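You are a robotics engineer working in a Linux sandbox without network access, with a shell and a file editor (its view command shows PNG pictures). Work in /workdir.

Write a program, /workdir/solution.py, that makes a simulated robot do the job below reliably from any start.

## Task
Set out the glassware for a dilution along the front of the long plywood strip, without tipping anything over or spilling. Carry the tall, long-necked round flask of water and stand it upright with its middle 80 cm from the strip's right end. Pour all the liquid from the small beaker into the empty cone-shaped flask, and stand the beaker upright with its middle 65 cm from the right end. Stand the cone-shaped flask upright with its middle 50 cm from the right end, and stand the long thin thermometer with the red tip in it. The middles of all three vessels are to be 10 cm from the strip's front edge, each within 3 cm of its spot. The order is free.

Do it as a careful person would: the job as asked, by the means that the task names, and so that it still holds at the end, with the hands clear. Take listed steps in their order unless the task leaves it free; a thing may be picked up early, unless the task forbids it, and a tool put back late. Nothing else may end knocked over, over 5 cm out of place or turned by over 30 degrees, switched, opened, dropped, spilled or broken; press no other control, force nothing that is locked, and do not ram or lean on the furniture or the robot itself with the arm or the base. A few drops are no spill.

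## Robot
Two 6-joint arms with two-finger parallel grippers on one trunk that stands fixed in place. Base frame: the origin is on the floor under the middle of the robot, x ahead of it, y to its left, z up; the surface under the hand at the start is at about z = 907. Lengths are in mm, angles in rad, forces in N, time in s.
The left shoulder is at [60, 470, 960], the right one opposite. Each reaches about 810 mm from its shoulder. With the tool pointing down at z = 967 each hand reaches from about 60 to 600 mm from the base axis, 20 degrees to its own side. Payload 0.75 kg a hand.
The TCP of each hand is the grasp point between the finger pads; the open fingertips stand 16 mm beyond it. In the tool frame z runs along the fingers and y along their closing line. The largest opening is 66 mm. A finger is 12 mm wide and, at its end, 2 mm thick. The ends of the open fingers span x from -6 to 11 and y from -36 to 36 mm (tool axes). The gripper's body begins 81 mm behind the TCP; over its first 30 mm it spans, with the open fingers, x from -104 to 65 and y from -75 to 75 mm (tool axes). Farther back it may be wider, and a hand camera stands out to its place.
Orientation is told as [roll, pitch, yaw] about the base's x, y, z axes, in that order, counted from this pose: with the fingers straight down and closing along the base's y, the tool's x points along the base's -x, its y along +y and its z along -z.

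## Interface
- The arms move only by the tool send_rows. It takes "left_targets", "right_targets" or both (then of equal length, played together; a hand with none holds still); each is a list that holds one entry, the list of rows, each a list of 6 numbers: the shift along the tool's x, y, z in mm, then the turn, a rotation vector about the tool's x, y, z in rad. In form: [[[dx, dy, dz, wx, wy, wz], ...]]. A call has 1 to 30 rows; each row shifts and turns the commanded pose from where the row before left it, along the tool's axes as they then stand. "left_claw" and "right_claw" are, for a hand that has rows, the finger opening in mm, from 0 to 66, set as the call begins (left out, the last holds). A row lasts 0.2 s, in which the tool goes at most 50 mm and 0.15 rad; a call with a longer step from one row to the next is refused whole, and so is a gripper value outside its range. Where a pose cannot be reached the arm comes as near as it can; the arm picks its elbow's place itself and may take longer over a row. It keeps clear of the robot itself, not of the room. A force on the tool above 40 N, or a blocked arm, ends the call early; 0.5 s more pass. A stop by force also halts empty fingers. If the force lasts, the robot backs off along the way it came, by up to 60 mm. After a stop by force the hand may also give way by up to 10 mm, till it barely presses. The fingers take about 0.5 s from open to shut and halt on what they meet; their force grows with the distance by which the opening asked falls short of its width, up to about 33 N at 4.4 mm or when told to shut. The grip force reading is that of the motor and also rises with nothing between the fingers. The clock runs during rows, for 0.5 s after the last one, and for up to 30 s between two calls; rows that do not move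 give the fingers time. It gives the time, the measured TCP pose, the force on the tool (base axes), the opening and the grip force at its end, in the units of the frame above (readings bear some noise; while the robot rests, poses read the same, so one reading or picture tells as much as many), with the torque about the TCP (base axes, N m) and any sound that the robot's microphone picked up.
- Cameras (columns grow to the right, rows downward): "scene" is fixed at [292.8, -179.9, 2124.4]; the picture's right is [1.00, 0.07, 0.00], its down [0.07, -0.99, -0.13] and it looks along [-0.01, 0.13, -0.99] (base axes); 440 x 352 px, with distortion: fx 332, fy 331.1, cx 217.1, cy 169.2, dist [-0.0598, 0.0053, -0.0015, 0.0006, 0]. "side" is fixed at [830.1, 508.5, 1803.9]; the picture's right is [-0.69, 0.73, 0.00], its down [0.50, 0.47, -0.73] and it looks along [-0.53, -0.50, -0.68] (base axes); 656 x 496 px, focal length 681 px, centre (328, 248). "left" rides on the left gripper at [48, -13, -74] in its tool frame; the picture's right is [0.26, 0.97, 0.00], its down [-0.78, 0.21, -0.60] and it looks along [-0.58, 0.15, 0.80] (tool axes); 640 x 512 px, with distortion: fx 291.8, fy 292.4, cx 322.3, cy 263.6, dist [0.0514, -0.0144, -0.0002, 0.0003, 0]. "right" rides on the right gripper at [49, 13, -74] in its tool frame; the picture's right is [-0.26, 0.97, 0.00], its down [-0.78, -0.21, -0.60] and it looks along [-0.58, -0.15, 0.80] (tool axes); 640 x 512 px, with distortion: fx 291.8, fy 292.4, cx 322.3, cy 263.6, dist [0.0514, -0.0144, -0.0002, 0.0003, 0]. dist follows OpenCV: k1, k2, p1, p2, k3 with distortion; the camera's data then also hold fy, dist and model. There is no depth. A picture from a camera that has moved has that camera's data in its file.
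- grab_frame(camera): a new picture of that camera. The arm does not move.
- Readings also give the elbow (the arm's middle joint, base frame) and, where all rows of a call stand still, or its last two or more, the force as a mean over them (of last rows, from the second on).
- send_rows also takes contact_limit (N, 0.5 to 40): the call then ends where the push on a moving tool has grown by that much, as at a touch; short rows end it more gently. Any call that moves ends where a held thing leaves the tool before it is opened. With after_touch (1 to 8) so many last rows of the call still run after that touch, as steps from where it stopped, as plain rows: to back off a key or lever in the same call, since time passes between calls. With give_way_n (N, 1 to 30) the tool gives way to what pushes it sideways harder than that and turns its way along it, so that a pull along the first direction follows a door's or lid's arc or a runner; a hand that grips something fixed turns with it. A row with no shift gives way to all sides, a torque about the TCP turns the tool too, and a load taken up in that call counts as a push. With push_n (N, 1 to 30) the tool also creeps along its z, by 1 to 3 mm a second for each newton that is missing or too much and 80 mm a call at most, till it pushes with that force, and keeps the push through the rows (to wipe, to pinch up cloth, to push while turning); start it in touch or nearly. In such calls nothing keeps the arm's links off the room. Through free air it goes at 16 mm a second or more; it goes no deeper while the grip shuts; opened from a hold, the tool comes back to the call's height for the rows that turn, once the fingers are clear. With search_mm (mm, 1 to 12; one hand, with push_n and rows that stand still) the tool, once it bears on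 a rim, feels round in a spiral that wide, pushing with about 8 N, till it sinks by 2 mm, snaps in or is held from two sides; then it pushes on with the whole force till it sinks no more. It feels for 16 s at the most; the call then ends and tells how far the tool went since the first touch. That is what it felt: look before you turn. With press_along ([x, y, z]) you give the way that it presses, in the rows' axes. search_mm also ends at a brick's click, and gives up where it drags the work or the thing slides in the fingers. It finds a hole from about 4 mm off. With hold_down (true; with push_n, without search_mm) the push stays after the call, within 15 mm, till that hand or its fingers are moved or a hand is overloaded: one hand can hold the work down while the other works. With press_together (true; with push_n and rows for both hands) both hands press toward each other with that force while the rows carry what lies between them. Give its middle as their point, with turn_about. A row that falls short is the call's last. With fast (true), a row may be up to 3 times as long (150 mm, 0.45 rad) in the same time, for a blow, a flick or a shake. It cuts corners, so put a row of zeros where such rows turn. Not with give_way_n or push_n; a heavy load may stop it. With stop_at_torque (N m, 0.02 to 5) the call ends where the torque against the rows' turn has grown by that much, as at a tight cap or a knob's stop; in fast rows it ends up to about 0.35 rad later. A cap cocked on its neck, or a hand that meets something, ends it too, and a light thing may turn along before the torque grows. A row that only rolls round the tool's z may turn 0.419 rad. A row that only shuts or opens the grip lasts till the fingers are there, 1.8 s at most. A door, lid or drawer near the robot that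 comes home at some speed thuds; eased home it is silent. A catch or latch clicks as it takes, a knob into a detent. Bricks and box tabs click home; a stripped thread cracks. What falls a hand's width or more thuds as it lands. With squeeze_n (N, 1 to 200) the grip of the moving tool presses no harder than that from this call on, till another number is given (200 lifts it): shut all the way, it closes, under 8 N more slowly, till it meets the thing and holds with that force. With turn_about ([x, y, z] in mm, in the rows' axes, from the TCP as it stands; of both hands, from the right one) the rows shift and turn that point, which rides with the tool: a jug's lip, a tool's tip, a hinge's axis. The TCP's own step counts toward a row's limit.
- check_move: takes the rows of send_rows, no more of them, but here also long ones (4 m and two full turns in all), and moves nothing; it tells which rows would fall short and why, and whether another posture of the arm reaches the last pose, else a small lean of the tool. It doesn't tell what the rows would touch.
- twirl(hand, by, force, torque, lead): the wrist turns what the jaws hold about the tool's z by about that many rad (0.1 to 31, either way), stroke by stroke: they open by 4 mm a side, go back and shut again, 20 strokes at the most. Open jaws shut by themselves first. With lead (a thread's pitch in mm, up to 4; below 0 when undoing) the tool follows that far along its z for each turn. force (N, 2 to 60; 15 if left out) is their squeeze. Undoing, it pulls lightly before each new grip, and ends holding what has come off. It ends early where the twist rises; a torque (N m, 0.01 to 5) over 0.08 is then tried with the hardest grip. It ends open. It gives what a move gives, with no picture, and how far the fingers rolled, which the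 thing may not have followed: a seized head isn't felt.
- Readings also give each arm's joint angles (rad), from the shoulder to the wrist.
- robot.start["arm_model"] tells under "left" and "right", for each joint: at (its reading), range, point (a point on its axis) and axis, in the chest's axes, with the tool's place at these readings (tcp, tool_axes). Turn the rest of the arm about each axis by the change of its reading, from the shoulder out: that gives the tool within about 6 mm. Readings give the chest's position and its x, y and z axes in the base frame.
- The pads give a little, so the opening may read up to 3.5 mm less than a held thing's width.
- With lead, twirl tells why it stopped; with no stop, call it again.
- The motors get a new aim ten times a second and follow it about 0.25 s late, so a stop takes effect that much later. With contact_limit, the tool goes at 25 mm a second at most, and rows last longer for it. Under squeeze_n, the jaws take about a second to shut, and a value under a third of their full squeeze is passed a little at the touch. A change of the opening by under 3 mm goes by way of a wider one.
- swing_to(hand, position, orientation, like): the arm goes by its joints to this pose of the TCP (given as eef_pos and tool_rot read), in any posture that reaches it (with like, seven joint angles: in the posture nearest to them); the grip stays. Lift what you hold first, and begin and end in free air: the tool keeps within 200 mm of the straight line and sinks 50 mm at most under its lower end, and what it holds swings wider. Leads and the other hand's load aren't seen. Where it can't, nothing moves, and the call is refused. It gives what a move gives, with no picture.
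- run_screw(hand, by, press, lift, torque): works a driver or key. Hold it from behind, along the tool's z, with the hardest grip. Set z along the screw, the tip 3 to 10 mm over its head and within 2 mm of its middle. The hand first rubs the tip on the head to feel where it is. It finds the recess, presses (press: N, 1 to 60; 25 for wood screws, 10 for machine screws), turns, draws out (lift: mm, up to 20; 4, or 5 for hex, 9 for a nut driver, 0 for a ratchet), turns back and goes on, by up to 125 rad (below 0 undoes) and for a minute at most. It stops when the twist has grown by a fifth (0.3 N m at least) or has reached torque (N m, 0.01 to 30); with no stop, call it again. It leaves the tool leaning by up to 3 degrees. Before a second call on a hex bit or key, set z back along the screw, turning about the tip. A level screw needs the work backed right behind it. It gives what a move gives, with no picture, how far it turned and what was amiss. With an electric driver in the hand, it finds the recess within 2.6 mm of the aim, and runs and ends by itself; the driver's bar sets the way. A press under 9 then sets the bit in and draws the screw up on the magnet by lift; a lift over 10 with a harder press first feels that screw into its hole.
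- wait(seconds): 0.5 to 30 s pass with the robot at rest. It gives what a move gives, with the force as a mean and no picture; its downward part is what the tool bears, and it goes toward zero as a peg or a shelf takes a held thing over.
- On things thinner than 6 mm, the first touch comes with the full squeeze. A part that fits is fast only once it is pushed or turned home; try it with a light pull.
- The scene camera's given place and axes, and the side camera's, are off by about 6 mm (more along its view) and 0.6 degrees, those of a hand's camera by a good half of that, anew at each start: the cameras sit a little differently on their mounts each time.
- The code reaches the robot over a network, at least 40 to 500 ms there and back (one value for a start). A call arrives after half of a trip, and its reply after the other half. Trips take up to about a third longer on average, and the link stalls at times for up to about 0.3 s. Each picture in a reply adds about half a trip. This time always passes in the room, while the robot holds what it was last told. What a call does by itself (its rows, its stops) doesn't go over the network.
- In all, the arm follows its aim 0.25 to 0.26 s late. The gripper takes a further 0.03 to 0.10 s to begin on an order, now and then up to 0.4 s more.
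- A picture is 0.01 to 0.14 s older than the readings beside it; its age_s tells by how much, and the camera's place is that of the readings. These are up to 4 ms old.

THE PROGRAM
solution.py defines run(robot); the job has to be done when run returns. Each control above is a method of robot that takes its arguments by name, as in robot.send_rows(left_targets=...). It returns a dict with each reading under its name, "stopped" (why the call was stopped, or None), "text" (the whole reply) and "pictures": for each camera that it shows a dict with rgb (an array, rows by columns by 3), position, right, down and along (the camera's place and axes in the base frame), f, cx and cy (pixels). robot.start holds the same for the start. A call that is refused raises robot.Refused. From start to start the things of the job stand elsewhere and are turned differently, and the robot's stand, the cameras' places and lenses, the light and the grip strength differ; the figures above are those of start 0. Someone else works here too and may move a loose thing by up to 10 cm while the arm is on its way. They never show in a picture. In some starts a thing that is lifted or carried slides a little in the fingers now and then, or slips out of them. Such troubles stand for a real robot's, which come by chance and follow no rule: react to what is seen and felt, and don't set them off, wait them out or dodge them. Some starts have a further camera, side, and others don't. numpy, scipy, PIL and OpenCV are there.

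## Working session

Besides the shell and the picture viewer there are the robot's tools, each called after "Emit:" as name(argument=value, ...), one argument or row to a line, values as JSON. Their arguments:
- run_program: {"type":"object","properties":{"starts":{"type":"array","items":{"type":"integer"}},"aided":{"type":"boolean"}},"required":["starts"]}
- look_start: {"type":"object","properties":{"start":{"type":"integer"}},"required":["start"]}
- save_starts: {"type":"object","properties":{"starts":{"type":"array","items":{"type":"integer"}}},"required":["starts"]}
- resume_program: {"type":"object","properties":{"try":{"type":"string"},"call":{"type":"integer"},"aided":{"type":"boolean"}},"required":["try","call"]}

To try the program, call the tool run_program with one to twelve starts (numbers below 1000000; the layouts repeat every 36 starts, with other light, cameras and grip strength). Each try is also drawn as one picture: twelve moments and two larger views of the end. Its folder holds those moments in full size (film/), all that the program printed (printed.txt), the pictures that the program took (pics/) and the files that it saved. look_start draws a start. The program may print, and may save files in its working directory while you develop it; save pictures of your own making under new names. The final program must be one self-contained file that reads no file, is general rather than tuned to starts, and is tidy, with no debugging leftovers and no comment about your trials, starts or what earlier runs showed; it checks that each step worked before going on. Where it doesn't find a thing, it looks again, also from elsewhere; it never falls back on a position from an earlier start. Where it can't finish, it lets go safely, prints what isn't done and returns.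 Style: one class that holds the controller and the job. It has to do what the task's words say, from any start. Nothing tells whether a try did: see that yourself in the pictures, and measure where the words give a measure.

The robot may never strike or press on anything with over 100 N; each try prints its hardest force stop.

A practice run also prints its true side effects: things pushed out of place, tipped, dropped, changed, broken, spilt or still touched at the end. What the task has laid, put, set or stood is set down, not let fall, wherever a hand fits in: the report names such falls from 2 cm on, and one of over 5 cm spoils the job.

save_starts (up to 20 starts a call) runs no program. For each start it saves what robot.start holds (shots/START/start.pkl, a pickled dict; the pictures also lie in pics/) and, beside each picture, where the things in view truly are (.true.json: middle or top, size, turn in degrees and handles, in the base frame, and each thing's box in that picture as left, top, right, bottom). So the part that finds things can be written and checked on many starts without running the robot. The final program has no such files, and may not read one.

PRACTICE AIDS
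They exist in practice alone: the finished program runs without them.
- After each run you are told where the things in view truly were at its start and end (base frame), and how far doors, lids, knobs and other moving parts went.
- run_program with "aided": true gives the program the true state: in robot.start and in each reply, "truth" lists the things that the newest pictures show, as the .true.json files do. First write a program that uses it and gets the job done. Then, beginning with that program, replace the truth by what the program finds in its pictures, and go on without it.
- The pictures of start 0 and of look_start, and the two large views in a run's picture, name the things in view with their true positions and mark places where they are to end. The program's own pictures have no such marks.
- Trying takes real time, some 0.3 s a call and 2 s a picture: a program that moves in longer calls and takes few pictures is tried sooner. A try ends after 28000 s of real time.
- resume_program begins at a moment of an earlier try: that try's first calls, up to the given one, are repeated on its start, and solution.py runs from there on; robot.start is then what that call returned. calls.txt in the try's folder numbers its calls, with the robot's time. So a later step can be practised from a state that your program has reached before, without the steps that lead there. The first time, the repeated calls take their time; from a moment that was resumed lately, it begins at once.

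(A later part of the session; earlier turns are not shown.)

```bash
cd /workdir && sed -n 420,900p solution.py
```

```text
        keys, marks = cv2.SIFT_create(1800, contrastThreshold=0.01).detectAndCompute(grey, None)
        if len(keys) < 20:
            return
        view.pixels = np.array([k.pt for k in keys]) - 0.25
        view.rays = self.rays(view, view.pixels)
        view.marks = np.sqrt(marks / (marks.sum(1, keepdims=True) + 1e-6))
        view.on_wood = self.wooden(sample(cv2.blur(view.rgb, (9, 9)), view.pixels))
        for index, other in enumerate(self.views):
            likeness = view.marks @ other.marks.T
            a, b = np.arange(len(likeness)), likeness.argmax(1)
            best = likeness[a, b]
            good = best >= likeness.max(0)[b]
            likeness[a, b] = 0
            good &= 1 - best < 0.64 * (1 - likeness.max(1))
            good &= norm(view.pixels - other.pixels[b]) > 4
            a, b = a[good], b[good]
            if len(a) >= 8 and norm((view.pose - other.pose)[:3, 3]) > 30:
                self.matches.append((len(self.views), index, view.rays[a], other.rays[b],
                                     view.on_wood[a] & other.on_wood[b]))
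        self.views.append(view)

    def misfits(self, i, j, rays_a, rays_b, on_wood):
        """Angles by which matched rays miss each other, and miss each other on the table top.

        Each comes with its slopes for the two cameras' turns and shifts and the table's height.
        """
        pose_a, pose_b = self.views[i].pose, self.views[j].pose
        a, b = rays_a @ pose_a[:3, :3].T, rays_b @ pose_b[:3, :3].T
        gap = pose_a[:3, 3] - pose_b[:3, 3]
        along, normal = unit(gap), np.cross(a, b)
        miss = normal @ along
        turn_a, turn_b = np.cross(a, np.cross(b, along)), np.cross(b, np.cross(along, a))
        shift = (normal - miss[:, None] * along) / norm(gap)
        size = np.hypot(norm(turn_a), norm(turn_b))[:, None] + 0.02
        slopes = np.c_[turn_a, shift, turn_b, -shift, np.zeros(len(a))]
        yield miss[:, None] / size, (slopes / size)[:, None]

        flat = on_wood & (a[:, 2] < -0.35) & (b[:, 2] < -0.35)
        spots, slopes, size = [], [], 0
        for pose, ray in ((pose_a, a[flat]), (pose_b, b[flat])):
            arm = ray * (self.table - pose[2, 3]) / ray[:, 2:]
            onto = np.eye(3)[:2] - (ray[:, :2] / ray[:, 2:])[:, :, None] * UP
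            spots.append((pose[:3, 3] + arm)[:, :2])
            slopes.append(np.concatenate([np.cross(arm[:, None], onto), onto], 2))
            size = np.hypot(size, norm(arm) / ray[:, 2])
        rise = slopes[1][..., 5:] - slopes[0][..., 5:]
        yield ((spots[0] - spots[1]) / size[:, None],
               np.concatenate([slopes[0], -slopes[1], rise], 2) / size[:, None, None])

    def calibrate(self, tolerances):
        """Fits the arms' errors, the fixed cameras' poses and the table's height to the matches."""
        arm = np.r_[np.array([0.4, 0.5, 0.1]) * DEG, 2, 2, 2, np.array([1, 1, 1, 3, 2, 3]) * DEG,
                    np.array([0.3, 0.3, 0.3]) * DEG, 3, 3, 4]
        spread = np.concatenate([arm, arm] + [
            np.repeat([0.03 * DEG, 0.25] if v.camera in HANDS else [0.6 * DEG, 6], 3)
            for v in self.views] + [[10]])
        size = 6 * len(self.views) + 1
        links = np.c_[np.zeros((size, 36)), np.eye(size)]
        for i, view in enumerate(self.views):
            for k in range(18 if view.camera in HANDS else 0):
                nudged = self.corrected(view, self.errors[view.camera] + 1e-4 * np.eye(18)[k])
                change = np.r_[turn_of(nudged @ np.linalg.inv(view.pose)),
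                               (nudged - view.pose)[:3, 3]]
                links[6 * i:6 * i + 6, 18 * HANDS.index(view.camera) + k] = change / 1e-4
        for tolerance in tolerances:
            curvature, pull = np.zeros((size, size)), np.zeros(size)
            for match in self.matches:
                where = np.r_[6 * match[0] + np.arange(6), 6 * match[1] + np.arange(6), size - 1]
                for miss, slopes in islice(self.misfits(*match), 1 + (tolerance < 0.01)):
                    trust = 1 / (1 + (norm(miss) / tolerance) ** 2) / max(tolerance / 2, 2e-3)
                    slopes = (slopes * trust[:, None, None]).reshape(-1, 13)
                    curvature[np.ix_(where, where)] += slopes.T @ slopes
                    pull[where] += slopes.T @ (miss * trust[:, None]).ravel()
            now = np.concatenate([self.errors[h] for h in HANDS]
                                 + [v.slack for v in self.views] + [[0]])
            step = -np.linalg.solve(links.T @ curvature @ links + np.diag(spread ** -2.0),
                                    links.T @ pull + now / spread ** 2)
            self.table += step[-1]
            for hand, change in zip(HANDS, step[:36].reshape(2, 18)):
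                self.errors[hand] += change
            for view, change in zip(self.views, step[36:-1].reshape(-1, 6)):
                view.slack += change
                view.pose = self.corrected(view)

    # ------------------------------------------------------------------ seeing glass

    def depth(self, view):
        """For each pixel, how far one sees before an arm is in the way."""
        if view.depth is None:
            hulls = []
            for hand in HANDS:
                frames = np.linalg.inv(view.pose) @ self.true_chain(hand, view.q[hand])
                finger = np.array([(x, view.opening[hand] / 2 + y, z + 1)
                                   for z, half, thick in FINGER
                                   for x in (-half, half) for y in (-1, thick)])
                hulls += [carry(frames[6], finger * [1, side, 1]) for side in (-1, 1)]
                hulls += [carry(frames[k], grid(*zip(low, high)).reshape(-1, 3))
                          for k, low, high in ARM_BOXES if hand != view.camera]
            view.depth = np.full(view.rgb.shape[:2], 1e4, np.float32)
            for hull in sorted(hulls, key=lambda points: -norm(points).mean()):
                if hull[:, 2].max() > 20:
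                    pixels = (hull[:, :2] / np.maximum(hull[:, 2:], 5) * np.diag(view.lens)[:2]
                              + view.lens[:2, 2])
                    cv2.fillConvexPoly(view.depth, cv2.convexHull(pixels.astype(np.int32)),
                                       norm(hull).mean())
        return view.depth

    def in_sight(self, view, points, pixels):
        return sample(self.depth(view), pixels.round()) > norm(points - view.pose[:3, 3])

    @staticmethod
    def edges(view, scale):
        """For each pixel, which way an edge runs there (as a doubled angle) and how plainly.

        The picture is smoothed to suit things that it shows at a scale in pixels a mm.
        """
        size = np.clip(round(2 * scale / 1.2) / 2, 1, 4)
        if size not in view.edges:
            image = blurred(view.rgb.astype(np.float32), 0.8 * size)
            dx, dy = (cv2.Sobel(image, -1, *order, scale=size / 8) for order in ((1, 0), (0, 1)))
            parts = blurred(np.dstack([(dx * dx - dy * dy).mean(2), (2 * dx * dy).mean(2),
                                       (dx * dx + dy * dy).mean(2)]), 0.9 * size)
            power = parts[..., 2:]
            view.edges[size] = parts[..., :2] / (power + 9) * (1 - 4 / (np.sqrt(power) + 10))
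        return view.edges[size]

    @staticmethod
    def spots(view, hue, size):
        """How much redder (hue 0) or yellower (1) than all around them spots of a size are."""
        shades = np.log(blurred(view.rgb[..., hue:hue + 2].astype(np.float32), 0.8) + 40)
        around = np.ones((2 * int(size) + 3,) * 2, np.uint8)
        return cv2.morphologyEx(shades[..., 0] - shades[..., 1], cv2.MORPH_TOPHAT, around)

    def contour(self, view, name, poses):
        """Points of a thing's outline and rings at some poses, their tangents, and which show."""
        thing, top = THINGS[name], self.height(name)
        heights = np.linspace(3, top - 6, int(8 + top / 12))
        radii = self.radius(name, heights) - thing.inset
        slopes = (self.radius(name, heights + 2) - self.radius(name, heights - 2)) / 4
        eye = np.einsum("nji,nj->ni", poses[:, :3, :3], view.pose[:3, 3] - poses[:, :3, 3])
        graze = (radii - slopes * (heights - eye[:, 2:])) / (norm(eye[:, :2])[:, None] + 1e-6)
        facing, half = np.arctan2(eye[:, 1:2], eye[:, :1]), np.arccos(np.clip(graze, -1, 1))
        points, tangents, shown = [], [], []
        for side in (-1, 1):
            out = heading(facing + side * half)
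            points.append(radii[:, None] * out + heights[:, None] * UP)
            tangents.append(unit(np.cross(out - slopes[:, None] * UP, points[-1] - eye[:, None])))
            shown.append(np.abs(graze) < 1)
        for height, radius in thing.rings:
            out = heading(facing + np.linspace(0, 2 * np.pi, 20, endpoint=False))
            points.append(radius * out + height * UP)
            tangents.append(np.cross(UP, out))
            shown.append(np.ones(out.shape[:2]))
        return (carry(poses, np.concatenate(points, 1)),
                np.concatenate(tangents, 1) @ np.swapaxes(poses[:, :3, :3], 1, 2),
                np.concatenate(shown, 1))

    def support(self, views, name, poses, step):
        """How well views bear out a thing at each pose (0 to 0.7), and how much of it they see."""
        total, seen = np.zeros(len(poses)), np.zeros(len(poses))
        middles = poses[:, :3, 3] + self.height(name) / 2 * poses[:, :3, 2]
        for view in views:
            scale = view.lens[0, 0] / norm(middles - view.pose[:3, 3])
            edges = blurred(self.edges(view, np.median(scale)), 0.3 * step * np.median(scale))
            for part in np.array_split(np.arange(len(poses)), len(poses) // 500 + 1):
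                points, tangents, shown = self.contour(view, name, poses[part])
                pixels = self.project(view, points)
                x, y = np.moveaxis(unit(self.project(view, points + tangents) - pixels), -1, 0)
                a, b = np.moveaxis(sample(edges, pixels), -1, 0)
                detail = np.minimum(scale[part, None], 1)
                weight = shown * self.in_sight(view, points, pixels) * detail
                total[part] += (weight * (a * (y * y - x * x) - 2 * b * x * y)).mean(1)
                seen[part] += weight.mean(1)
        if name == ROD:
            total = 0.7 * total + 0.17 * seen
            for hue, along in enumerate(MARKS):
                points = poses[:, :3, 3] + along * poses[:, :3, 2]
                total *= self.marked(views, hue, points, step) ** 0.5
        return total / (seen + 0.05 + 0.04 * len(views)), seen

    def marked(self, views, hue, points, step):
        """How plainly (0 to 1) the thermometer's red tip or yellow collar shows at each point."""
        total, seen = 0.025, 0.05
        for view in views:
            pixels = self.project(view, points)
            scale = view.lens[0, 0] / norm(points - view.pose[:3, 3])
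            size, detail = 8 * np.median(scale), np.minimum(scale, 0.7)
            weight = self.in_sight(view, points, pixels) * detail ** 2
            if weight.any():
                blur = size * (0.25 + step / 40)
                spots = sample(blurred(self.spots(view, hue, size), blur), pixels)
                total = total + weight * spots ** 2 / (spots ** 2 + (0.14 * detail) ** 2)
            seen = seen + weight
        return total / seen

    def fit(self, views, name, pose, step, slides, turns=(0, 0, 0), axes=None):
        """The best borne out pose of a thing near a given one, and its support.

        The thing slides along some axes and turns about them, by default those of the base through
        its middle. A turn is told by how far it moves the thing's ends.
        """
        lever = self.height(name) / 2
        axes = frame(position=pose[:3, 3] + lever * pose[:3, 2]) if axes is None else axes
        counts, best = np.ceil(np.r_[slides, turns] / step), np.zeros(6)
        while True:
            moves = best + step * grid(*(np.arange(-n, n + 1) for n in counts)).reshape(-1, 6)
            motions = frame(turn(moves[:, 3:] / lever), moves[:, :3])
            poses = axes @ motions @ np.linalg.inv(axes) @ pose
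            scores, _ = self.support(views, name, poses, step)
            best = moves[scores.argmax()]
            if step < 1:
                return poses[scores.argmax()], scores.max()
            counts, step = 2 * np.sign(counts), step / 2

    def refit(self, views, name, pose, reach):
        """Fits a thing that rests on the table, within some reach of a pose."""
        return self.fit(views, name, pose, 6 if reach > 20 else 3, (reach, reach, 0),
                        (0, 0, 3 * (name == ROD)))

    def from_above(self, views, points, values):
        """The mean, over the views that see them, of what a function of a view gives at points."""
        total, seen = 0, 0
        for view in views:
            pixels = self.project(view, points)
            weight = self.in_sight(view, points, pixels) / norm(points - view.pose[:3, 3])
            total, seen = total + weight * sample(values(view), pixels), seen + weight
        return (total / (seen + 1e-4)).astype(np.float32)

    # ------------------------------------------------------------------ finding things

    @staticmethod
    def woodness(view):
        _, green, blue = np.moveaxis(view.rgb.astype(np.float32), -1, 0)
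        return np.clip(green - blue, 0, green / 5) + green / 8

    def find_strip(self, views):
        """Finds the strip's front edge and right end, and from them the vessels' spots."""
        xs, ys = np.arange(100, 800, 4.0), np.arange(-1000, 1000, 4.0)
        wood = blurred(self.from_above(views, grid(xs, ys, self.table)[:, :, 0], self.woodness), 1)

        def contrast(points, inward):
            beside = np.array([points + 5 * inward, points - 5 * inward])
            inside, outside = sample(wood, (beside[..., 1::-1] - (ys[0], xs[0])) / 4)
            return np.clip(inside - outside, -40, 60).mean(-1)

        x, yaw = grid(np.arange(150, 480.0), np.arange(-12, 12, 0.2) * DEG).reshape(-1, 2).T
        back, left = heading(yaw)[:, None], heading(yaw + np.pi / 2)[:, None]
        front = contrast(x[:, None, None] * back + np.arange(-350, 550, 20)[:, None] * left, back)
        x, back, left = x[front.argmax()], back[front.argmax(), 0], left[front.argmax(), 0]
        y = np.arange(-900, -200.0)
        end = contrast(y[:, None, None] * left + (x + np.arange(15, 240, 8))[:, None] * back, left)
        if min(front.max(), end.max()) < 10:
            raise Setback("the strip's edges are not to be seen")
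        corner = x * back + y[end.argmax()] * left + self.table * UP
        self.strip = frame(np.c_[back, left, UP], corner)
        for name in VESSELS:
            self.goal[name] = corner + FROM_FRONT * back + THINGS[name].spot * left

    def find(self, views, name, reach=np.inf):
        """Searches the strip, within reach of where a thing last was, and tells if it is found."""
        step = 3.0 if name == ROD else 7.0
        area = grid(np.arange(-70, 400, step), np.arange(-50, 1250, step), 0)[:, :, 0]
        spots = carry(self.strip, area)
        free = np.ones(spots.shape[:2], bool)
        if name in self.place:
            free &= norm((spots - self.place[name][:3, 3])[..., :2]) < reach
        if name == ROD:
            starts = self.rod_guesses(views, spots + 4.5 * UP, free)
        else:
            for other in set(VESSELS).intersection(self.standing()) - {name}:
                free &= norm(spots - self.place[other][:3, 3]) > 55
            starts = frame(position=spots[free])
        scores, found = self.support(views, name, starts, 6.0)[0], []
        if name in self.place:
            pose, score = self.refit(views, name, self.place[name], 3)
            found.append((pose, score + DOUBT))
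        middles = carry(starts, self.height(name) / 2 * UP[None])[:, 0]
        for _ in range(3):
            found.append(self.refit(views, name, starts[scores.argmax()], 9))
            scores[norm(middles - middles[scores.argmax()]) < 30] = -1
        pose, score = max(found, key=lambda option: option[1])
        if score > THINGS[name].plain:
            self.place[name] = pose
            self.lost.discard(name)
        return score > THINGS[name].plain

    def rod_guesses(self, views, spots, free):
        """Poses of the thermometer in all directions from each of the reddest spots."""
        red = self.from_above(views, spots, lambda view: blurred(self.spots(view, 0, 7), 1.5))
        peaks = np.where(free & (red >= cv2.dilate(red, np.ones((9, 9)))), red, -1)
        tips = spots.reshape(-1, 1, 3)[np.argsort(-peaks.ravel())[:12]]
        axes = np.array([attitude(yaw, 0) for yaw in np.arange(0, 360, 1.2) * DEG])
        return frame(axes, tips - MARKS[0] * axes[:, :, 2]).reshape(-1, 4, 4)

    # ------------------------------------------------------------------ keeping watch

    def standing(self):
        """The things whose place on the strip is known."""
        held = self.held.name if self.held else None
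        return [name for name in THINGS if name not in self.lost and name != held]

    def middle(self, name):
        return (self.place[name] @ [0, 0, self.height(name) / 2, 1])[:3]

    def ends(self, name, pose):
        return carry(pose, np.outer((0, self.height(name)), UP))

    def apart(self, name, a, b):
        """How far an end of a thing moves between two poses."""
        return norm(self.ends(name, a - b)).max()

    def survey(self):
        """Looks over the bench from many postures and searches all of it for what is missing.

        After a setback the arms turn to other places than before.
        """
        views = [self.look(camera) for camera in self.cameras]
        for posture in np.array(SURVEY) + 0.3 * self.inserted * RAISE:
            if self.setbacks:
                posture[0] += (0.5 - posture[0]) * self.chance.random()
            self.drive({h: self.transit(h, self.mirrored(h, posture)) for h in HANDS})
            self.reading = self.robot.wait(seconds=0.5)
            views += [self.look(hand) for hand in HANDS]
        if not self.views:
            for view in views:
                self.remember(view)
            self.calibrate(np.r_[np.geomspace(0.2, 0.003, 14), [0.003] * 3])
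        if self.strip is None:
            self.find_strip(views)
        missing = [name for name in THINGS if name in self.lost and not self.find(views, name)]
        if missing:
            raise Setback("not to be seen: " + ", ".join(missing))

    def lookouts(self, hand, point):
        """Postures in which a free hand is out of the way and its camera looks at a point."""
        found = []
        for post in POSTS:
            eye = np.r_[self.shoulder[hand][:2], self.table] + post * [1, SIDE[hand], 1]
            x, y, z = point - eye
            yaw = SIDE[hand] * np.clip(np.arctan2(SIDE[hand] * y + 30, x), 0, 2.1)
            axes = attitude(yaw, np.clip(np.arctan2(-z, np.hypot(x, y)) + 0.45, 0.5, np.pi / 2))
            q = self.postures(hand, frame(axes, eye - axes @ HAND_CAMERA))
            if q is not None and self.gaps(hand, q, [OTHER[hand]]).min() > 70:
                found.append(q[0])
        return found or [np.array(REST)]

    def watch(self, hand, point):
        """The path of a free hand to its usual lookout on a point."""
        return self.transit(hand, self.lookouts(hand, point)[0])

    def check(self, cameras, free, *targets):
        """Makes sure that the things are still where they were, and returns the new views.

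        Whatever seems to have moved is looked at again, by the free hands from other places.
        The targets' places are refined.
        """
        views, doubted = [self.look(camera) for camera in cameras], []
        for name in self.standing():
            pose, plain = self.place[name], THINGS[name].plain
            seen = self.support(views, name, pose[None], 2)[1][0]
            if (name == ROD and self.inserted) or seen < (0.3 if name in targets else 0.55):
                continue
            near, here = self.refit(views, name, pose, 3)
            far, there = self.refit(views, name, pose, 108)
            if here + DOUBT < max(plain, there):
                doubted.append(name)
            elif name in targets:
                self.place[name] = shifted(near, np.clip((pose - near)[:3, 3] / 2, -1.5, 1.5))
        moved = [name for name in doubted if self.has_moved(name, views, free)]
        if moved:
            raise Setback("not where it was: " + ", ".join(moved))
        return views

    def look_around(self, point, free):
        """Views of a point from the fixed cameras and from other places of the free hands."""
        back, views = {hand: self.joints(hand) for hand in free}, []
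        for postures in list(zip(*(self.lookouts(hand, point) for hand in free)))[1::-1]:
            self.drive({hand: self.transit(hand, q) for hand, q in zip(free, postures)})
            views += [self.look(hand) for hand in free]
        views += [self.look(camera) for camera in self.cameras if camera not in HANDS]
        self.drive({hand: self.transit(hand, q) for hand, q in back.items()})
        return views

    def has_moved(self, name, views, free):
        """Looks for a thing from more places, around where it last was."""
        before, views = self.place[name], views + self.look_around(self.middle(name), free)
        self.lost.add(name)
        found = self.find(views, name, 300 if name == ROD else 160)
        return not found or self.apart(name, before, self.place[name]) > 10

    def check_hold(self, views):
        if self.measure_hold(views) > SLID:
            raise Setback(f"the {self.held.name} has slid in the fingers")

    def measure_hold(self, views):
        """Measures how the held thing sits in the fingers, and tells how far it has slid."""
        held, name = self.held, self.held.name
        if not self.is_holding():
            raise Setback(f"the {name} has left the fingers")
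        tool = self.tool(held.hand)
        pose, taken = tool @ held.hold, tool @ held.first_hold
        axes = frame(taken[:3, :3], tool[:3, 3])
        sink, pivot = (45, 0.5) if name == ROD else (18, 0.25)
        _, here = self.fit(views, name, pose, 1.5, (1, 1, 1), axes=axes)
        slid, there = self.fit(views, name, shifted(taken, -sink * taken[:3, 2]), 3, (0, 3, sink),
                               (0, pivot * self.height(name) / 2, 0), axes)
        slid, best = self.fit(views, name, slid, 3, (3, 0, 3), (3 * (name == ROUND), 3, 0), axes)
        gain = there - (1.22 if name in (CONE, ROUND) else 1.03) * here
        if gain < 0 or best < THINGS[name].plain - DOUBT:
            return 0.0
        held.hold = np.linalg.inv(tool) @ slid
        return self.apart(name, slid, pose)

    def is_holding(self):
        return abs(self.opening(self.held.hand) - THINGS[self.held.name].width) < 5.5

    def tint(self, view):
        """How strongly the lower part of the held beaker is coloured."""
        inside = grid((-12, 0, 12), (-12, 0, 12), np.arange(4, 26, 3)).reshape(-1, 3)
        pixels = self.project(view, carry(self.tool(self.held.hand) @ self.held.hold, inside))
        return np.percentile(np.ptp(np.log(sample(view.rgb, pixels) + 40.0), axis=1), 70)

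    def rod_stands(self, views):
        """Whether the thermometer's tip shows on the flask's floor, and its collar over it."""
        marks = []
        for hue, reach in enumerate((27, 48)):
            across = np.arange(-reach, reach + 1, 3)
            points = grid(across, across, MARKS[hue] + np.arange(-3, 7, 3)).reshape(-1, 3)
            marks.append(self.marked(views, hue, carry(self.place[CONE], points), 3).max())
        return np.prod(marks) > 0.32

    # ------------------------------------------------------------------ clearance

    @staticmethod
    def height(name):
        return THINGS[name].outline[-1, 0]

    @staticmethod
    def radius(name, height):
        return np.interp(height, *THINGS[name].outline.T)

    def surface(self, name):
        """Points all over a thing or an arm; the thermometer in the flask may lean any way."""
        if name in HANDS:
            frames = self.true_chain(name, self.joints(name))
            return np.vstack([carry(frames[k], grid(*np.linspace(low, high, 3).T).reshape(-1, 3))
                              for k, low, high in ARM_BOXES + ((6, (0, -36, -20), (0, 36, 16)),)])
        heights = np.linspace(0, self.height(name), int(self.height(name) / 18) + 2)
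        radii, pose = self.radius(name, heights), self.place[name]
        if name == ROD and self.inserted:
            radii, pose = np.interp(heights, (130, 300), (10, 55)), self.place[CONE]
        around = heading(np.linspace(0, 2 * np.pi, int(3 + radii.max() / 4), endpoint=False))
        rings = radii[:, None, None] * around + heights[:, None, None] * UP
        return carry(pose, rings.reshape(-1, 3))

    def gaps(self, hand, path, names, opening=OPEN):
        """At each posture of a path, the least distance from an arm to some things.

        With no opening, the fingers are left out.
        """
        points = np.vstack([self.surface(name) for name in names])
        frames = self.true_chain(hand, path)
        local = {k: carry(np.linalg.inv(frames[k]), points) for k in {box[0] for box in ARM_BOXES}}
        gaps = [norm(local[k] - np.clip(local[k], low, high)) for k, low, high in ARM_BOXES]
        if opening is not None:
            z = np.clip(local[6][..., 2], FINGER[-1, 0], FINGER[0, 0])
            size = np.stack([np.interp(-z, -FINGER[:, 0], column) for column in FINGER.T[1:]], -1)
            aside = np.maximum(np.abs(local[6][..., :2]) - size - (0, opening / 2), 0)
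            gaps.append(np.hypot(0.9 * norm(aside), local[6][..., 2] - z))
        return np.min(gaps, (0, 2))

    def load(self, name):
        """All that is lifted with a thing."""
        return [CONE, ROD] if name == CONE and self.inserted else [name]

    def is_clear(self, hand, path, name, hold=None):
        """Whether a hand on its way to a thing, from it or with it keeps clear of all else."""
        path = path[np.linspace(0, len(path) - 1, len(path) // 2 + 1).astype(int)]
        others = [o for o in self.standing() + [OTHER[hand]] if o not in self.load(name)]
        tools = self.tool(hand, path)
        from_ends = norm(tools[:, None, :3, 3] - tools[[0, -1], :3, 3]).min(1)
```

```bash
cd /workdir && sed -n 900,1395p solution.py
```

```text
        from_ends = norm(tools[:, None, :3, 3] - tools[[0, -1], :3, 3]).min(1)
        needed = np.minimum(self.care.room + 0.12 * from_ends, CARES[0].room)
        if hold is not None:
            local = carry(np.linalg.inv(tools @ hold), np.vstack([self.surface(o) for o in others]))
            level = np.clip(local[..., 2], 0, self.height(name))
            aside = np.maximum(norm(local[..., :2]) - self.radius(name, level), 0)
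            if (np.hypot(aside, local[..., 2] - level).min(1) < 0.7 * needed).any():
                return False
        opening = OPEN if hold is None else THINGS[name].width
        return (self.gaps(hand, path, others, opening) > needed).all()

    def route(self, hand, q, poses, name, hold=None):
        """The joints' path from q straight through some poses, or None if it is not free."""
        path = self.postures(hand, line(self.tool(hand, q), *poses), q)
        if path is not None and self.is_steady(path[1:]) and self.is_clear(hand, path, name, hold):
            return path
        return None

    def is_steady(self, path):
        """Whether wrist and elbow stay bent; nearly straight, they whirl or feign large forces."""
        return np.abs(path[:, 4]).min() > self.care.wrist and path[:, 2].min() > self.care.elbow

    def transit(self, hand, goal):
        """A path through the air to a posture, as high as it takes to stay clear of the things."""
        q, names = self.joints(hand), self.standing() + [OTHER[hand]]
        paths = [joint_line(q, q + up * RAISE, goal + up * RAISE, goal) for up in (0, 0.2, 0.4)]
        rooms = [min(self.gaps(hand, path, names).min(), CARES[0].room) // 5 for path in paths]
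        return paths[np.argmax(rooms)]

    # ------------------------------------------------------------------ planning

    def first(self, options, *arguments):
        """The first of some options, planned with as much care as can be had."""
        for care in CARES:
            self.care = care
            for option in options(*arguments):
                return option
        return None

    def whim(self):
        """A share from 0 to 1 that varies the choices once the same setback has come twice."""
        return self.chance.random() * (len(self.setbacks) > len(set(self.setbacks)))

    def bearing(self, hand, point):
        return np.arctan2(*(point - self.shoulder[hand])[1::-1])

    def raised(self, hand, pose, height):
        """A pose raised to a height over the table, and drawn in if it would be out of reach."""
        pose = shifted(pose, max(self.table + height - pose[2, 3], 1) * UP)
        wrist = pose[:3, 3] - LINKS[4:, 2].sum() * pose[:3, 2] - self.shoulder[hand]
        excess = norm(wrist[:2]) - np.sqrt(max(575 ** 2 - wrist[2] ** 2, 0))
        return shifted(pose, -max(excess, 0) * unit(wrist * [1, 1, 0]))

    def way_out(self, hand, grasp, back=50.0):
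        """The poses by which a hand leaves a thing: back along the fingers, then up."""
        near = shifted(grasp, -back * grasp[:3, 2])
        return near, self.raised(hand, near, HOVER)

    def grasps(self, name):
        """Hands and poses that could take a thing, the handiest first."""
        thing, pose, found = THINGS[name], self.place[name], []
        for hand in HANDS:
            far = norm(self.middle(name) - self.shoulder[hand])
            if name == ROD:
                for off, slant, roll in product((0, 30, -20), (0, 12, -12, 24), (0, np.pi)):
                    axes = attitude(np.arctan2(*pose[1::-1, 2]), (90 + slant) * DEG, roll)
                    point = pose[:3, 3] + (thing.grip + off) * pose[:3, 2]
                    lowest = FINGER[0, 0] * axes[2, 2] - FINGER[0, 1] * abs(axes[2, 0])
                    point = point + (self.table - lowest - point[2]) / axes[2, 2] * axes[:, 2]
                    found.append((far + abs(off) + 5 * abs(slant) + roll, hand, frame(axes, point)))
            else:
                point = pose[:3, 3] + thing.grip * UP
                for (rank, dip), off in product(enumerate(thing.dips), range(-80, 81, 20)):
                    axes = attitude(self.bearing(hand, point) + off * DEG, dip * DEG)
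                    found.append((far + 35 * rank + abs(off), hand, frame(axes, point)))
        found.sort(key=lambda option: option[0] + 80 * self.whim())
        return [option[1:] for option in found]

    def pickups(self, name, spot, pours=False):
        """Ways to take a thing after which the rest of its step can be done."""
        origin = self.place[name]
        for hand, grasp in self.grasps(name):
            q = self.postures(hand, grasp)
            out = None if q is None else self.route(hand, q[0], self.way_out(hand, grasp), name)
            if out is None or self.gaps(hand, out, self.load(name), None).min() < CARES[-1].room:
                continue
            held = SimpleNamespace(
                hand=hand, name=name, grasp=grasp, hover=out[-1], spot=spot, pours=pours,
                returns=False, origin=origin, hold=np.linalg.inv(grasp) @ origin)
            if name == ROD:
                rest = self.insertions(held, q[0])
            elif pours:
                rest = (way for there, _ in islice(self.pourings(held, q[0]), 2)
                        for way in self.placings(held, there[-1]))
            else:
                rest = self.placings(held, q[0])
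            if next(rest, None) is not None:
                yield held

    def carryings(self, held, q, end):
        """Free paths that take a held vessel to a pose of the tool.

        They keep it just over the table; only where room is short may it pass over other things.
        """
        def lifted(pose, height, least=0.0):
            return shifted(pose, max(self.table + height - (pose @ held.hold)[2, 3], least) * UP)

        start = lifted(self.tool(held.hand, q), LIFT)
        low = line(lifted(start, LIFT, -np.inf), lifted(end, LIFT, -np.inf))
        half, across = (len(low) - 1) // 2, unit(np.cross(UP, (end - start)[:3, 3]))
        detours = [[low[min(cut, half)], shifted(low[half], d * across), low[-1 - min(cut, half)]]
                   for d in (0, 50, -50, 100, -100) for cut in (1, 4)]
        detours += [[lifted(start, height), lifted(end, height)] for height in self.care.heights]
        for detour in detours:
            path = self.route(held.hand, q, [start, *detour, end], held.name, held.hold)
            if path is not None:
                feet = (np.linalg.inv(self.strip) @ self.tool(held.hand, path) @ held.hold)[:, 0, 3]
                off_middle = np.abs(feet - STRIP_DEPTH / 2)
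                if off_middle.max() < max(*off_middle[[0, -1]] + 5, STRIP_DEPTH / 2 - 40):
                    yield path

    def turned_ways(self, held, q, point):
        """Poses of the tool with the held thing upright on a point, the least travel first."""
        yaws = np.arange(0, 360, 12)[:, None] * DEG
        poses = frame(turn(yaws * UP), point) @ np.linalg.inv(held.hold)
        found = [(pose, self.postures(held.hand, pose)) for pose in poses]
        return sorted(((pose, there[0]) for pose, there in found if there is not None),
                      key=lambda option: norm(option[1] - q) + abs(option[1][3]) / 2 + self.whim())

    def placings(self, held, q):
        """Paths to just over a held vessel's spot from which the hand can set it down and leave."""
        hand = held.hand
        for down, there in self.turned_ways(held, q, held.spot):
            if (self.is_clear(hand, there[None], held.name, held.hold)
                    and self.route(hand, there, self.way_out(hand, down), held.name) is not None):
                yield from self.carryings(held, q, shifted(down, LIFT * UP))

    def pour_poses(self, held, upright, toward):
        """Poses of the tool that tip the beaker, toward a level direction, into the flask."""
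        mouth = self.place[CONE][:3, 3] + self.height(CONE) * UP
        top = self.height(BEAKER)
        lip = (upright @ held.hold)[:3, 3] + top * UP + self.radius(BEAKER, top) * toward
        past, over = (np.interp(TILTS, POUR[:, 0], column)[:, None] for column in POUR.T[1:])
        tipped = np.array([about(tilt * np.cross(UP, toward), lip) @ upright for tilt in TILTS])
        return shifted(tipped, mouth + past * toward + over * UP - lip)

    def pourings(self, held, q):
        """Paths to the flask and through the pour, those with the calmest arm first."""
        hand, found, width = held.hand, [], THINGS[BEAKER].width
        for upright, _ in self.turned_ways(held, q, self.place[CONE][:3, 3] + 100 * UP)[:10]:
            for side in (55, -55, 45, -45, 35, -35):
                toward = heading(np.arctan2(*upright[1::-1, 2]) + side * DEG)
                tip = self.postures(hand, self.pour_poses(held, upright, toward))
                if tip is not None and self.is_steady(tip):
                    found.append((norm(np.diff(tip, axis=0)).sum() + norm(tip[0] - q) / 2, tip))
        for _, tip in sorted(found, key=lambda option: option[0] + self.whim() / 2):
            to_flask, to_others = (self.gaps(hand, tip[::2], names, width).min()
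                                   for names in ([CONE], [ROUND, OTHER[hand]]))
            if to_flask > 3 + self.care.room / 6 and to_others > self.care.room:
                for there in islice(self.carryings(held, q, self.tool(hand, tip[0])), 1):
                    yield there, tip

    def insertions(self, held, q):
        """Paths that bring the thermometer upright over the flask, from where it can go in."""
        hand = held.hand
        up = self.route(hand, q, [self.raised(hand, self.tool(hand, q), h) for h in (40, 200)],
                        ROD, held.hold)
        if up is None:
            return
        for down, there in self.turned_ways(held, q, self.place[CONE][:3, 3]):
            over = self.route(hand, there, [shifted(down, (self.height(CONE) + 50) * UP)], CONE)
            if over is None or self.route(hand, there, self.way_out(hand, down, 100), CONE) is None:
                continue
            for rise in (0.0, 0.2, 0.4):
                swing = joint_line(up[-1], (up[-1] + over[-1]) / 2 + rise * RAISE, over[-1])
                lowest = self.ends(ROD, self.tool(hand, swing) @ held.hold)[..., 2].min()
                if lowest > self.table + 110 and self.is_clear(hand, swing, ROD, held.hold):
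                    yield np.vstack([up, swing])

    def is_placed(self, name):
        return name in self.standing() and norm(self.place[name][:3, 3] - self.goal[name]) < 15

    def undone(self):
        """The things with which something is still to be done, in their best order."""
        done = {name: self.is_placed(name) for name in VESSELS} | {ROD: self.inserted}
        return [name for name in (BEAKER, CONE, ROUND, ROD)
                if not done[name] or (name == BEAKER and not self.poured)]

    def steps(self, moves):
        """Ways to do the next step of the job, or one of some moves that makes room for it."""
        first = self.undone()[0]
        step = first, self.goal.get(first), first == BEAKER and not self.poured
        yield from self.pickups(*step)
        for name, spot in moves:
            origin, self.place[name] = self.place[name], frame(position=spot)
            helps = next(self.pickups(*step), None) is not None
            self.place[name] = origin
            if helps:
                yield from self.pickups(name, spot)

    def moves_aside(self):
        """Each vessel with the nearest spots at which it would be out of the way."""
        spots = carry(self.strip, grid((70, 150, 230), np.arange(200, 1100, 60), 0).reshape(-1, 3))
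        for name in sorted(VESSELS, key=self.is_placed):
            taken = np.vstack([self.surface(other) for other in THINGS if other != name]
                              + [self.goal[other] for other in VESSELS if other != name])
            room = norm((spots[:, None] - taken)[..., :2]).min(1)
            way = norm(spots - self.place[name][:3, 3])
            for k in [k for k in way.argsort() if room[k] > 120 and way[k] > 70][:4]:
                yield name, spots[k]

    def choose_step(self):
        """The next pickup; vessels are set aside only where nothing else helps."""
        onward = [(name, self.goal[name]) for name in VESSELS if not self.is_placed(name)]
        step = self.first(self.steps, onward)
        for move in onward + [(ROD, None)] * (self.poured and not self.inserted):
            step = step or self.first(self.pickups, *move)
        step = step or self.first(self.steps, list(self.moves_aside()))
        if step is None:
            raise Setback("no step has a free way")
        return step

    # ------------------------------------------------------------------ handling

    def lower(self, hand, pose):
        """Feels down toward a pose and past it, until the table holds the tool up."""
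        trim = self.trim[hand]
        for height in range(13, -45, -4):
            self.trim[hand], before = trim, self.tool(hand)[2, 3]
            self.move(hand, shifted(pose, height * UP), pace=8)
            now = self.tool(hand)[2, 3]
            if before - now < 2 and now - pose[2, 3] - height > (3 if height < 5 else 7.5):
                self.trim[hand] = trim
                self.drive({hand: self.joints(hand)})
                return
        raise Setback("the table is not felt")

    def ease_off(self, hand):
        """Raises the fingertips just off the table, so that they can close freely."""
        touch, trim = self.tool(hand), self.trim[hand]
        for height in range(1, 7):
            self.trim[hand] = trim
            self.move(hand, shifted(touch, height * UP), pace=4)
            if (self.tool(hand) - touch)[2, 3] > 0.7:
                return

    def withdraw(self):
        """Takes both empty hands out from among the glassware, to where they watch it."""
        for hand in HANDS:
            if self.opening(hand) < OPEN - 5:
                self.fingers(hand, OPEN)
            tool = self.tool(hand)
            if tool[2, 3] < self.table + HOVER - 20:
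                back = 100 if self.inserted and tool[2, 2] > -0.5 else 50
                ways = (self.way_out(hand, tool, back), self.way_out(hand, tool, 30),
                        [self.raised(hand, tool, HOVER)])
                q = self.joints(hand)
                paths = [self.postures(hand, line(tool, *way)[1:], q) for way in ways]
                paths.append(joint_line(q, q + 0.5 * RAISE))
                self.drive({hand: next(path for path in paths if path is not None)}, 18)
        if self.goal:
            self.drive({hand: self.watch(hand, self.goal[BEAKER] + 60 * UP) for hand in HANDS})

    def take(self, held):
        """Goes to a thing, looking again at each stage, grips it and lifts it a little."""
        hand, name, idle = held.hand, held.name, OTHER[held.hand]
        self.drive({hand: self.transit(hand, held.hover),
                    idle: self.watch(idle, self.middle(name))})
        self.check(self.cameras, [idle])
        near, hover = self.way_out(hand, held.grasp)
        way = (hover - near)[:3, 3]
        for share in np.linspace(1, 0, int(norm(way) / 110) + 2)[1:]:
            self.move(hand, shifted(near, share * way), within=None if share else 3.5)
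            self.check(HANDS, [idle], name)
        grasp = self.place[name] @ np.linalg.inv(held.hold)
        if name == ROD:
            self.fingers(hand, OPEN / 2, rows=1)
            self.lower(hand, grasp)
            self.ease_off(hand)
        else:
            self.move(hand, grasp, pace=12, within=2.5)
        self.check(HANDS, [idle])
        if abs(self.fingers(hand, 0, rows=5, squeeze_n=SQUEEZE) - THINGS[name].width) > 4:
            raise Setback(f"the fingers missed the {name}")
        hold = np.linalg.inv(self.tool(hand)) @ self.place[name]
        axis, across = unit(hold[:3, 2] * [1, 0, 1]), np.array([0, 1, 0])
        held.hold = frame(np.c_[np.cross(across, axis), across, axis], hold[:3, 3] * [1, 0, 1])
        held.first_hold, self.held = held.hold, held
        self.move(hand, shifted(self.tool(hand), LIFT * UP), pace=8)
        if name != ROD:
            self.check_hold(self.check(self.cameras, [idle]))

    def planned(self, options):
        """The held thing's next path. If there is none, it is to be put down."""
        held = self.held
        held.planned_hold = held.hold
        found = self.first(options, held, self.joints(held.hand))
        if found is not None:
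            return found
        if held.returns:
            self.put_down()
        else:
            self.turn_back()
        raise Setback(f"there is no free way for the {held.name}")

    def turn_back(self):
        """Sends the held thing back to where it was taken."""
        held = self.held
        held.returns, held.pours, held.spot = True, False, held.origin[:3, 3]

    def amended(self, path):
        """Poses of the tool that lead the held thing along a planned path, as it now sits."""
        held = self.held
        return self.tool(held.hand, path) @ held.planned_hold @ np.linalg.inv(held.hold)

    def bring(self, path, point, *targets):
        """Carries the held vessel along a path to a point, with looks on the way and at the end."""
        hand, idle = self.held.hand, OTHER[self.held.hand]
        length = np.cumsum(norm(np.diff(self.tool(hand, path)[:, :3, 3], axis=0)))
        stops = np.linspace(0, length[-1], min(int(length[-1] / 130), 2) + 2)[1:-1]
        watching = {idle: self.watch(idle, point)}
        for leg in np.split(path, np.searchsorted(length, stops) + 1):
            self.drive({hand: leg, **watching}, 20)
            views, watching = self.check(self.cameras, [idle], *targets), {}
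            self.check_hold(views)
        return views

    def set_down(self):
        """Carries the held vessel to its spot, feels it onto the table and lets go."""
        held = self.held
        path = self.planned(self.placings)
        self.bring(path, held.spot + 60 * UP)
        self.lower(held.hand, shifted(self.amended(path[-1]), -LIFT * UP))
        self.let_go()

    def lay_down(self):
        """Lays the thermometer back where it was taken."""
        held, q = self.held, self.joints(self.held.hand)
        self.drive({held.hand: joint_line(q, q + 0.1 * RAISE, held.hover)}, 20)
        self.move(held.hand, self.way_out(held.hand, held.grasp)[0])
        self.lower(held.hand, held.grasp)
        self.ease_off(held.hand)
        self.let_go()

    def put_down(self):
        """Lowers the held thing onto the table right where it is, and lets go."""
        held, tool = self.held, self.tool(self.held.hand)
        lowest = self.ends(held.name, tool @ held.hold)[:, 2].min()
        self.lower(held.hand, shifted(tool, (self.table - lowest) * UP))
        self.let_go()

    def let_go(self):
        held, self.held = self.held, None
        pose = self.tool(held.hand) @ held.hold
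        if held.name != ROD:
            pose = frame(position=[*pose[:2, 3], self.table])
        elif norm((pose - self.place[CONE])[:2, 3]) < 25:
            self.inserted = True
            self.lost.discard(ROD)
        self.place[held.name] = pose
        self.fingers(held.hand, THINGS[held.name].width + 8, rows=2)
        self.fingers(held.hand, OPEN, rows=1)

    def pour(self):
        """Brings the beaker to the conical flask, empties it, and checks that it is empty."""
        held = self.held
        hand, idle = held.hand, OTHER[held.hand]
        if np.linalg.inv(held.hold)[2, 3] > THINGS[BEAKER].grip + 12:
            self.turn_back()
            raise Setback("the beaker hangs too low in the fingers to pour from it")
        there, tip = self.planned(self.pourings)
        flask = self.place[CONE]
        full = self.tint(self.bring(there, self.middle(CONE), CONE)[self.cameras.index(hand)])
        dry = np.searchsorted(TILTS, DRY_TILT)
        try:
            self.drive({hand: tip[:dry]}, 16)
            self.check_hold(self.check(self.cameras, [idle], CONE))
            poses = shifted(self.amended(tip[dry:]), (self.place[CONE] - flask)[:3, 3])
            self.move(hand, poses[0], pace=6, within=2.5)
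            self.drive({hand: self.reach(hand, poses[1:])}, POUR_PACE)
            self.reading = self.robot.wait(seconds=1.5)
        finally:
            self.drive({hand: tip[norm(tip - self.joints(hand)).argmin()::-1]}, 20)
        left = self.tint(self.look(hand))
        if not self.is_holding() or left > max(0.62, full - 0.15):
            raise Setback("the beaker is not seen to be empty")
        self.poured, held.pours = True, False

    def insert(self):
        """Stands the thermometer in the conical flask, guided by the other hand's camera."""
        held = self.held
        hand, idle = held.hand, OTHER[held.hand]
        path = self.planned(self.insertions)
        over = self.tool(hand, path[-1])
        sideways = max(self.lookouts(idle, over[:3, 3] - 180 * UP),
                       key=lambda q: abs(unit((self.tool(idle, q) - over)[:3, 3]) @ over[:3, 1]))
        self.drive({hand: path, idle: self.transit(idle, sideways)}, 22)
        self.measure_hold(self.check(self.cameras, [idle], CONE))

        def upright(height):
            pose = self.tool(hand) @ held.hold
            axes = Rotation.align_vectors([UP], [pose[:3, 2]])[0].as_matrix() @ pose[:3, :3]
            return frame(axes, self.place[CONE][:3, 3] + height * UP) @ np.linalg.inv(held.hold)

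        try:
            for height in (14, -25):
                self.move(hand, upright(self.height(CONE) + height), pace=10, within=2.5)
                self.check_hold(self.check(self.cameras, [idle], CONE))
            self.move(hand, upright(5), pace=12, within=3)
        except Setback:
            if self.is_holding():
                tool = self.tool(hand)
                self.move(hand, shifted(tool, (over - tool)[2, 3] * UP), pace=12)
            raise
        self.let_go()

    # ------------------------------------------------------------------ the job

    def take_stock(self):
        """Makes sure of where everything is while both hands are withdrawn."""
        views = self.check(self.cameras, HANDS, *VESSELS) if self.standing() else []
        if self.inserted and not (self.rod_stands(views)
                                  or self.rod_stands(self.look_around(self.middle(CONE), HANDS))):
            self.inserted = False
            self.lost.add(ROD)
            raise Setback("the thermometer is not seen in the flask")
        for name in self.lost.intersection(self.place):
            self.has_moved(name, [], HANDS)
        if self.lost:
            self.survey()
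            self.withdraw()

    def deliver(self):
        """Goes on with the held thing."""
        held = self.held
        if not self.is_holding():
            self.lost.add(held.name)
            self.let_go()
        elif held.pours:
            self.pour()
        elif held.name != ROD:
            self.set_down()
        elif held.returns:
            self.lay_down()
        else:
            self.insert()

    def advance(self):
        """Does the next stage of the job, and tells if there is nothing left to do."""
        if self.held:
            if self.lost:
                self.turn_back()
            self.deliver()
            return False
        self.withdraw()
        self.take_stock()
        if not self.undone():
            return True
        self.take(self.choose_step())
        return False

    def give_up(self):
        """Puts back what is held or, failing that, lowers it where it is, and withdraws."""
        for attempt in range(4):
            try:
                if self.held and attempt < 2:
                    self.turn_back()
                    self.deliver()
                if self.held:
                    self.put_down()
                self.withdraw()
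                break
            except (Setback, self.robot.Refused) as setback:
                print(f"Setback: {setback}")
        if not self.poured:
            print("Not done: the beaker is not emptied into the conical flask.")
        for name in self.undone():
            print(f"Not done: the {name} does not stand where it should.")
        print("Not done: the final check of where everything stands.")

    def run(self):
        for _ in range(STAGES):
            try:
                if self.advance():
                    print("The glassware is set out.")
                    return
            except (Setback, self.robot.Refused) as setback:
                print(f"Setback: {setback}")
                self.setbacks.append(str(setback))
                if self.setbacks.count(str(setback)) == PATIENCE:
                    break
        self.give_up()


def run(robot):
    Job(robot).run()
```

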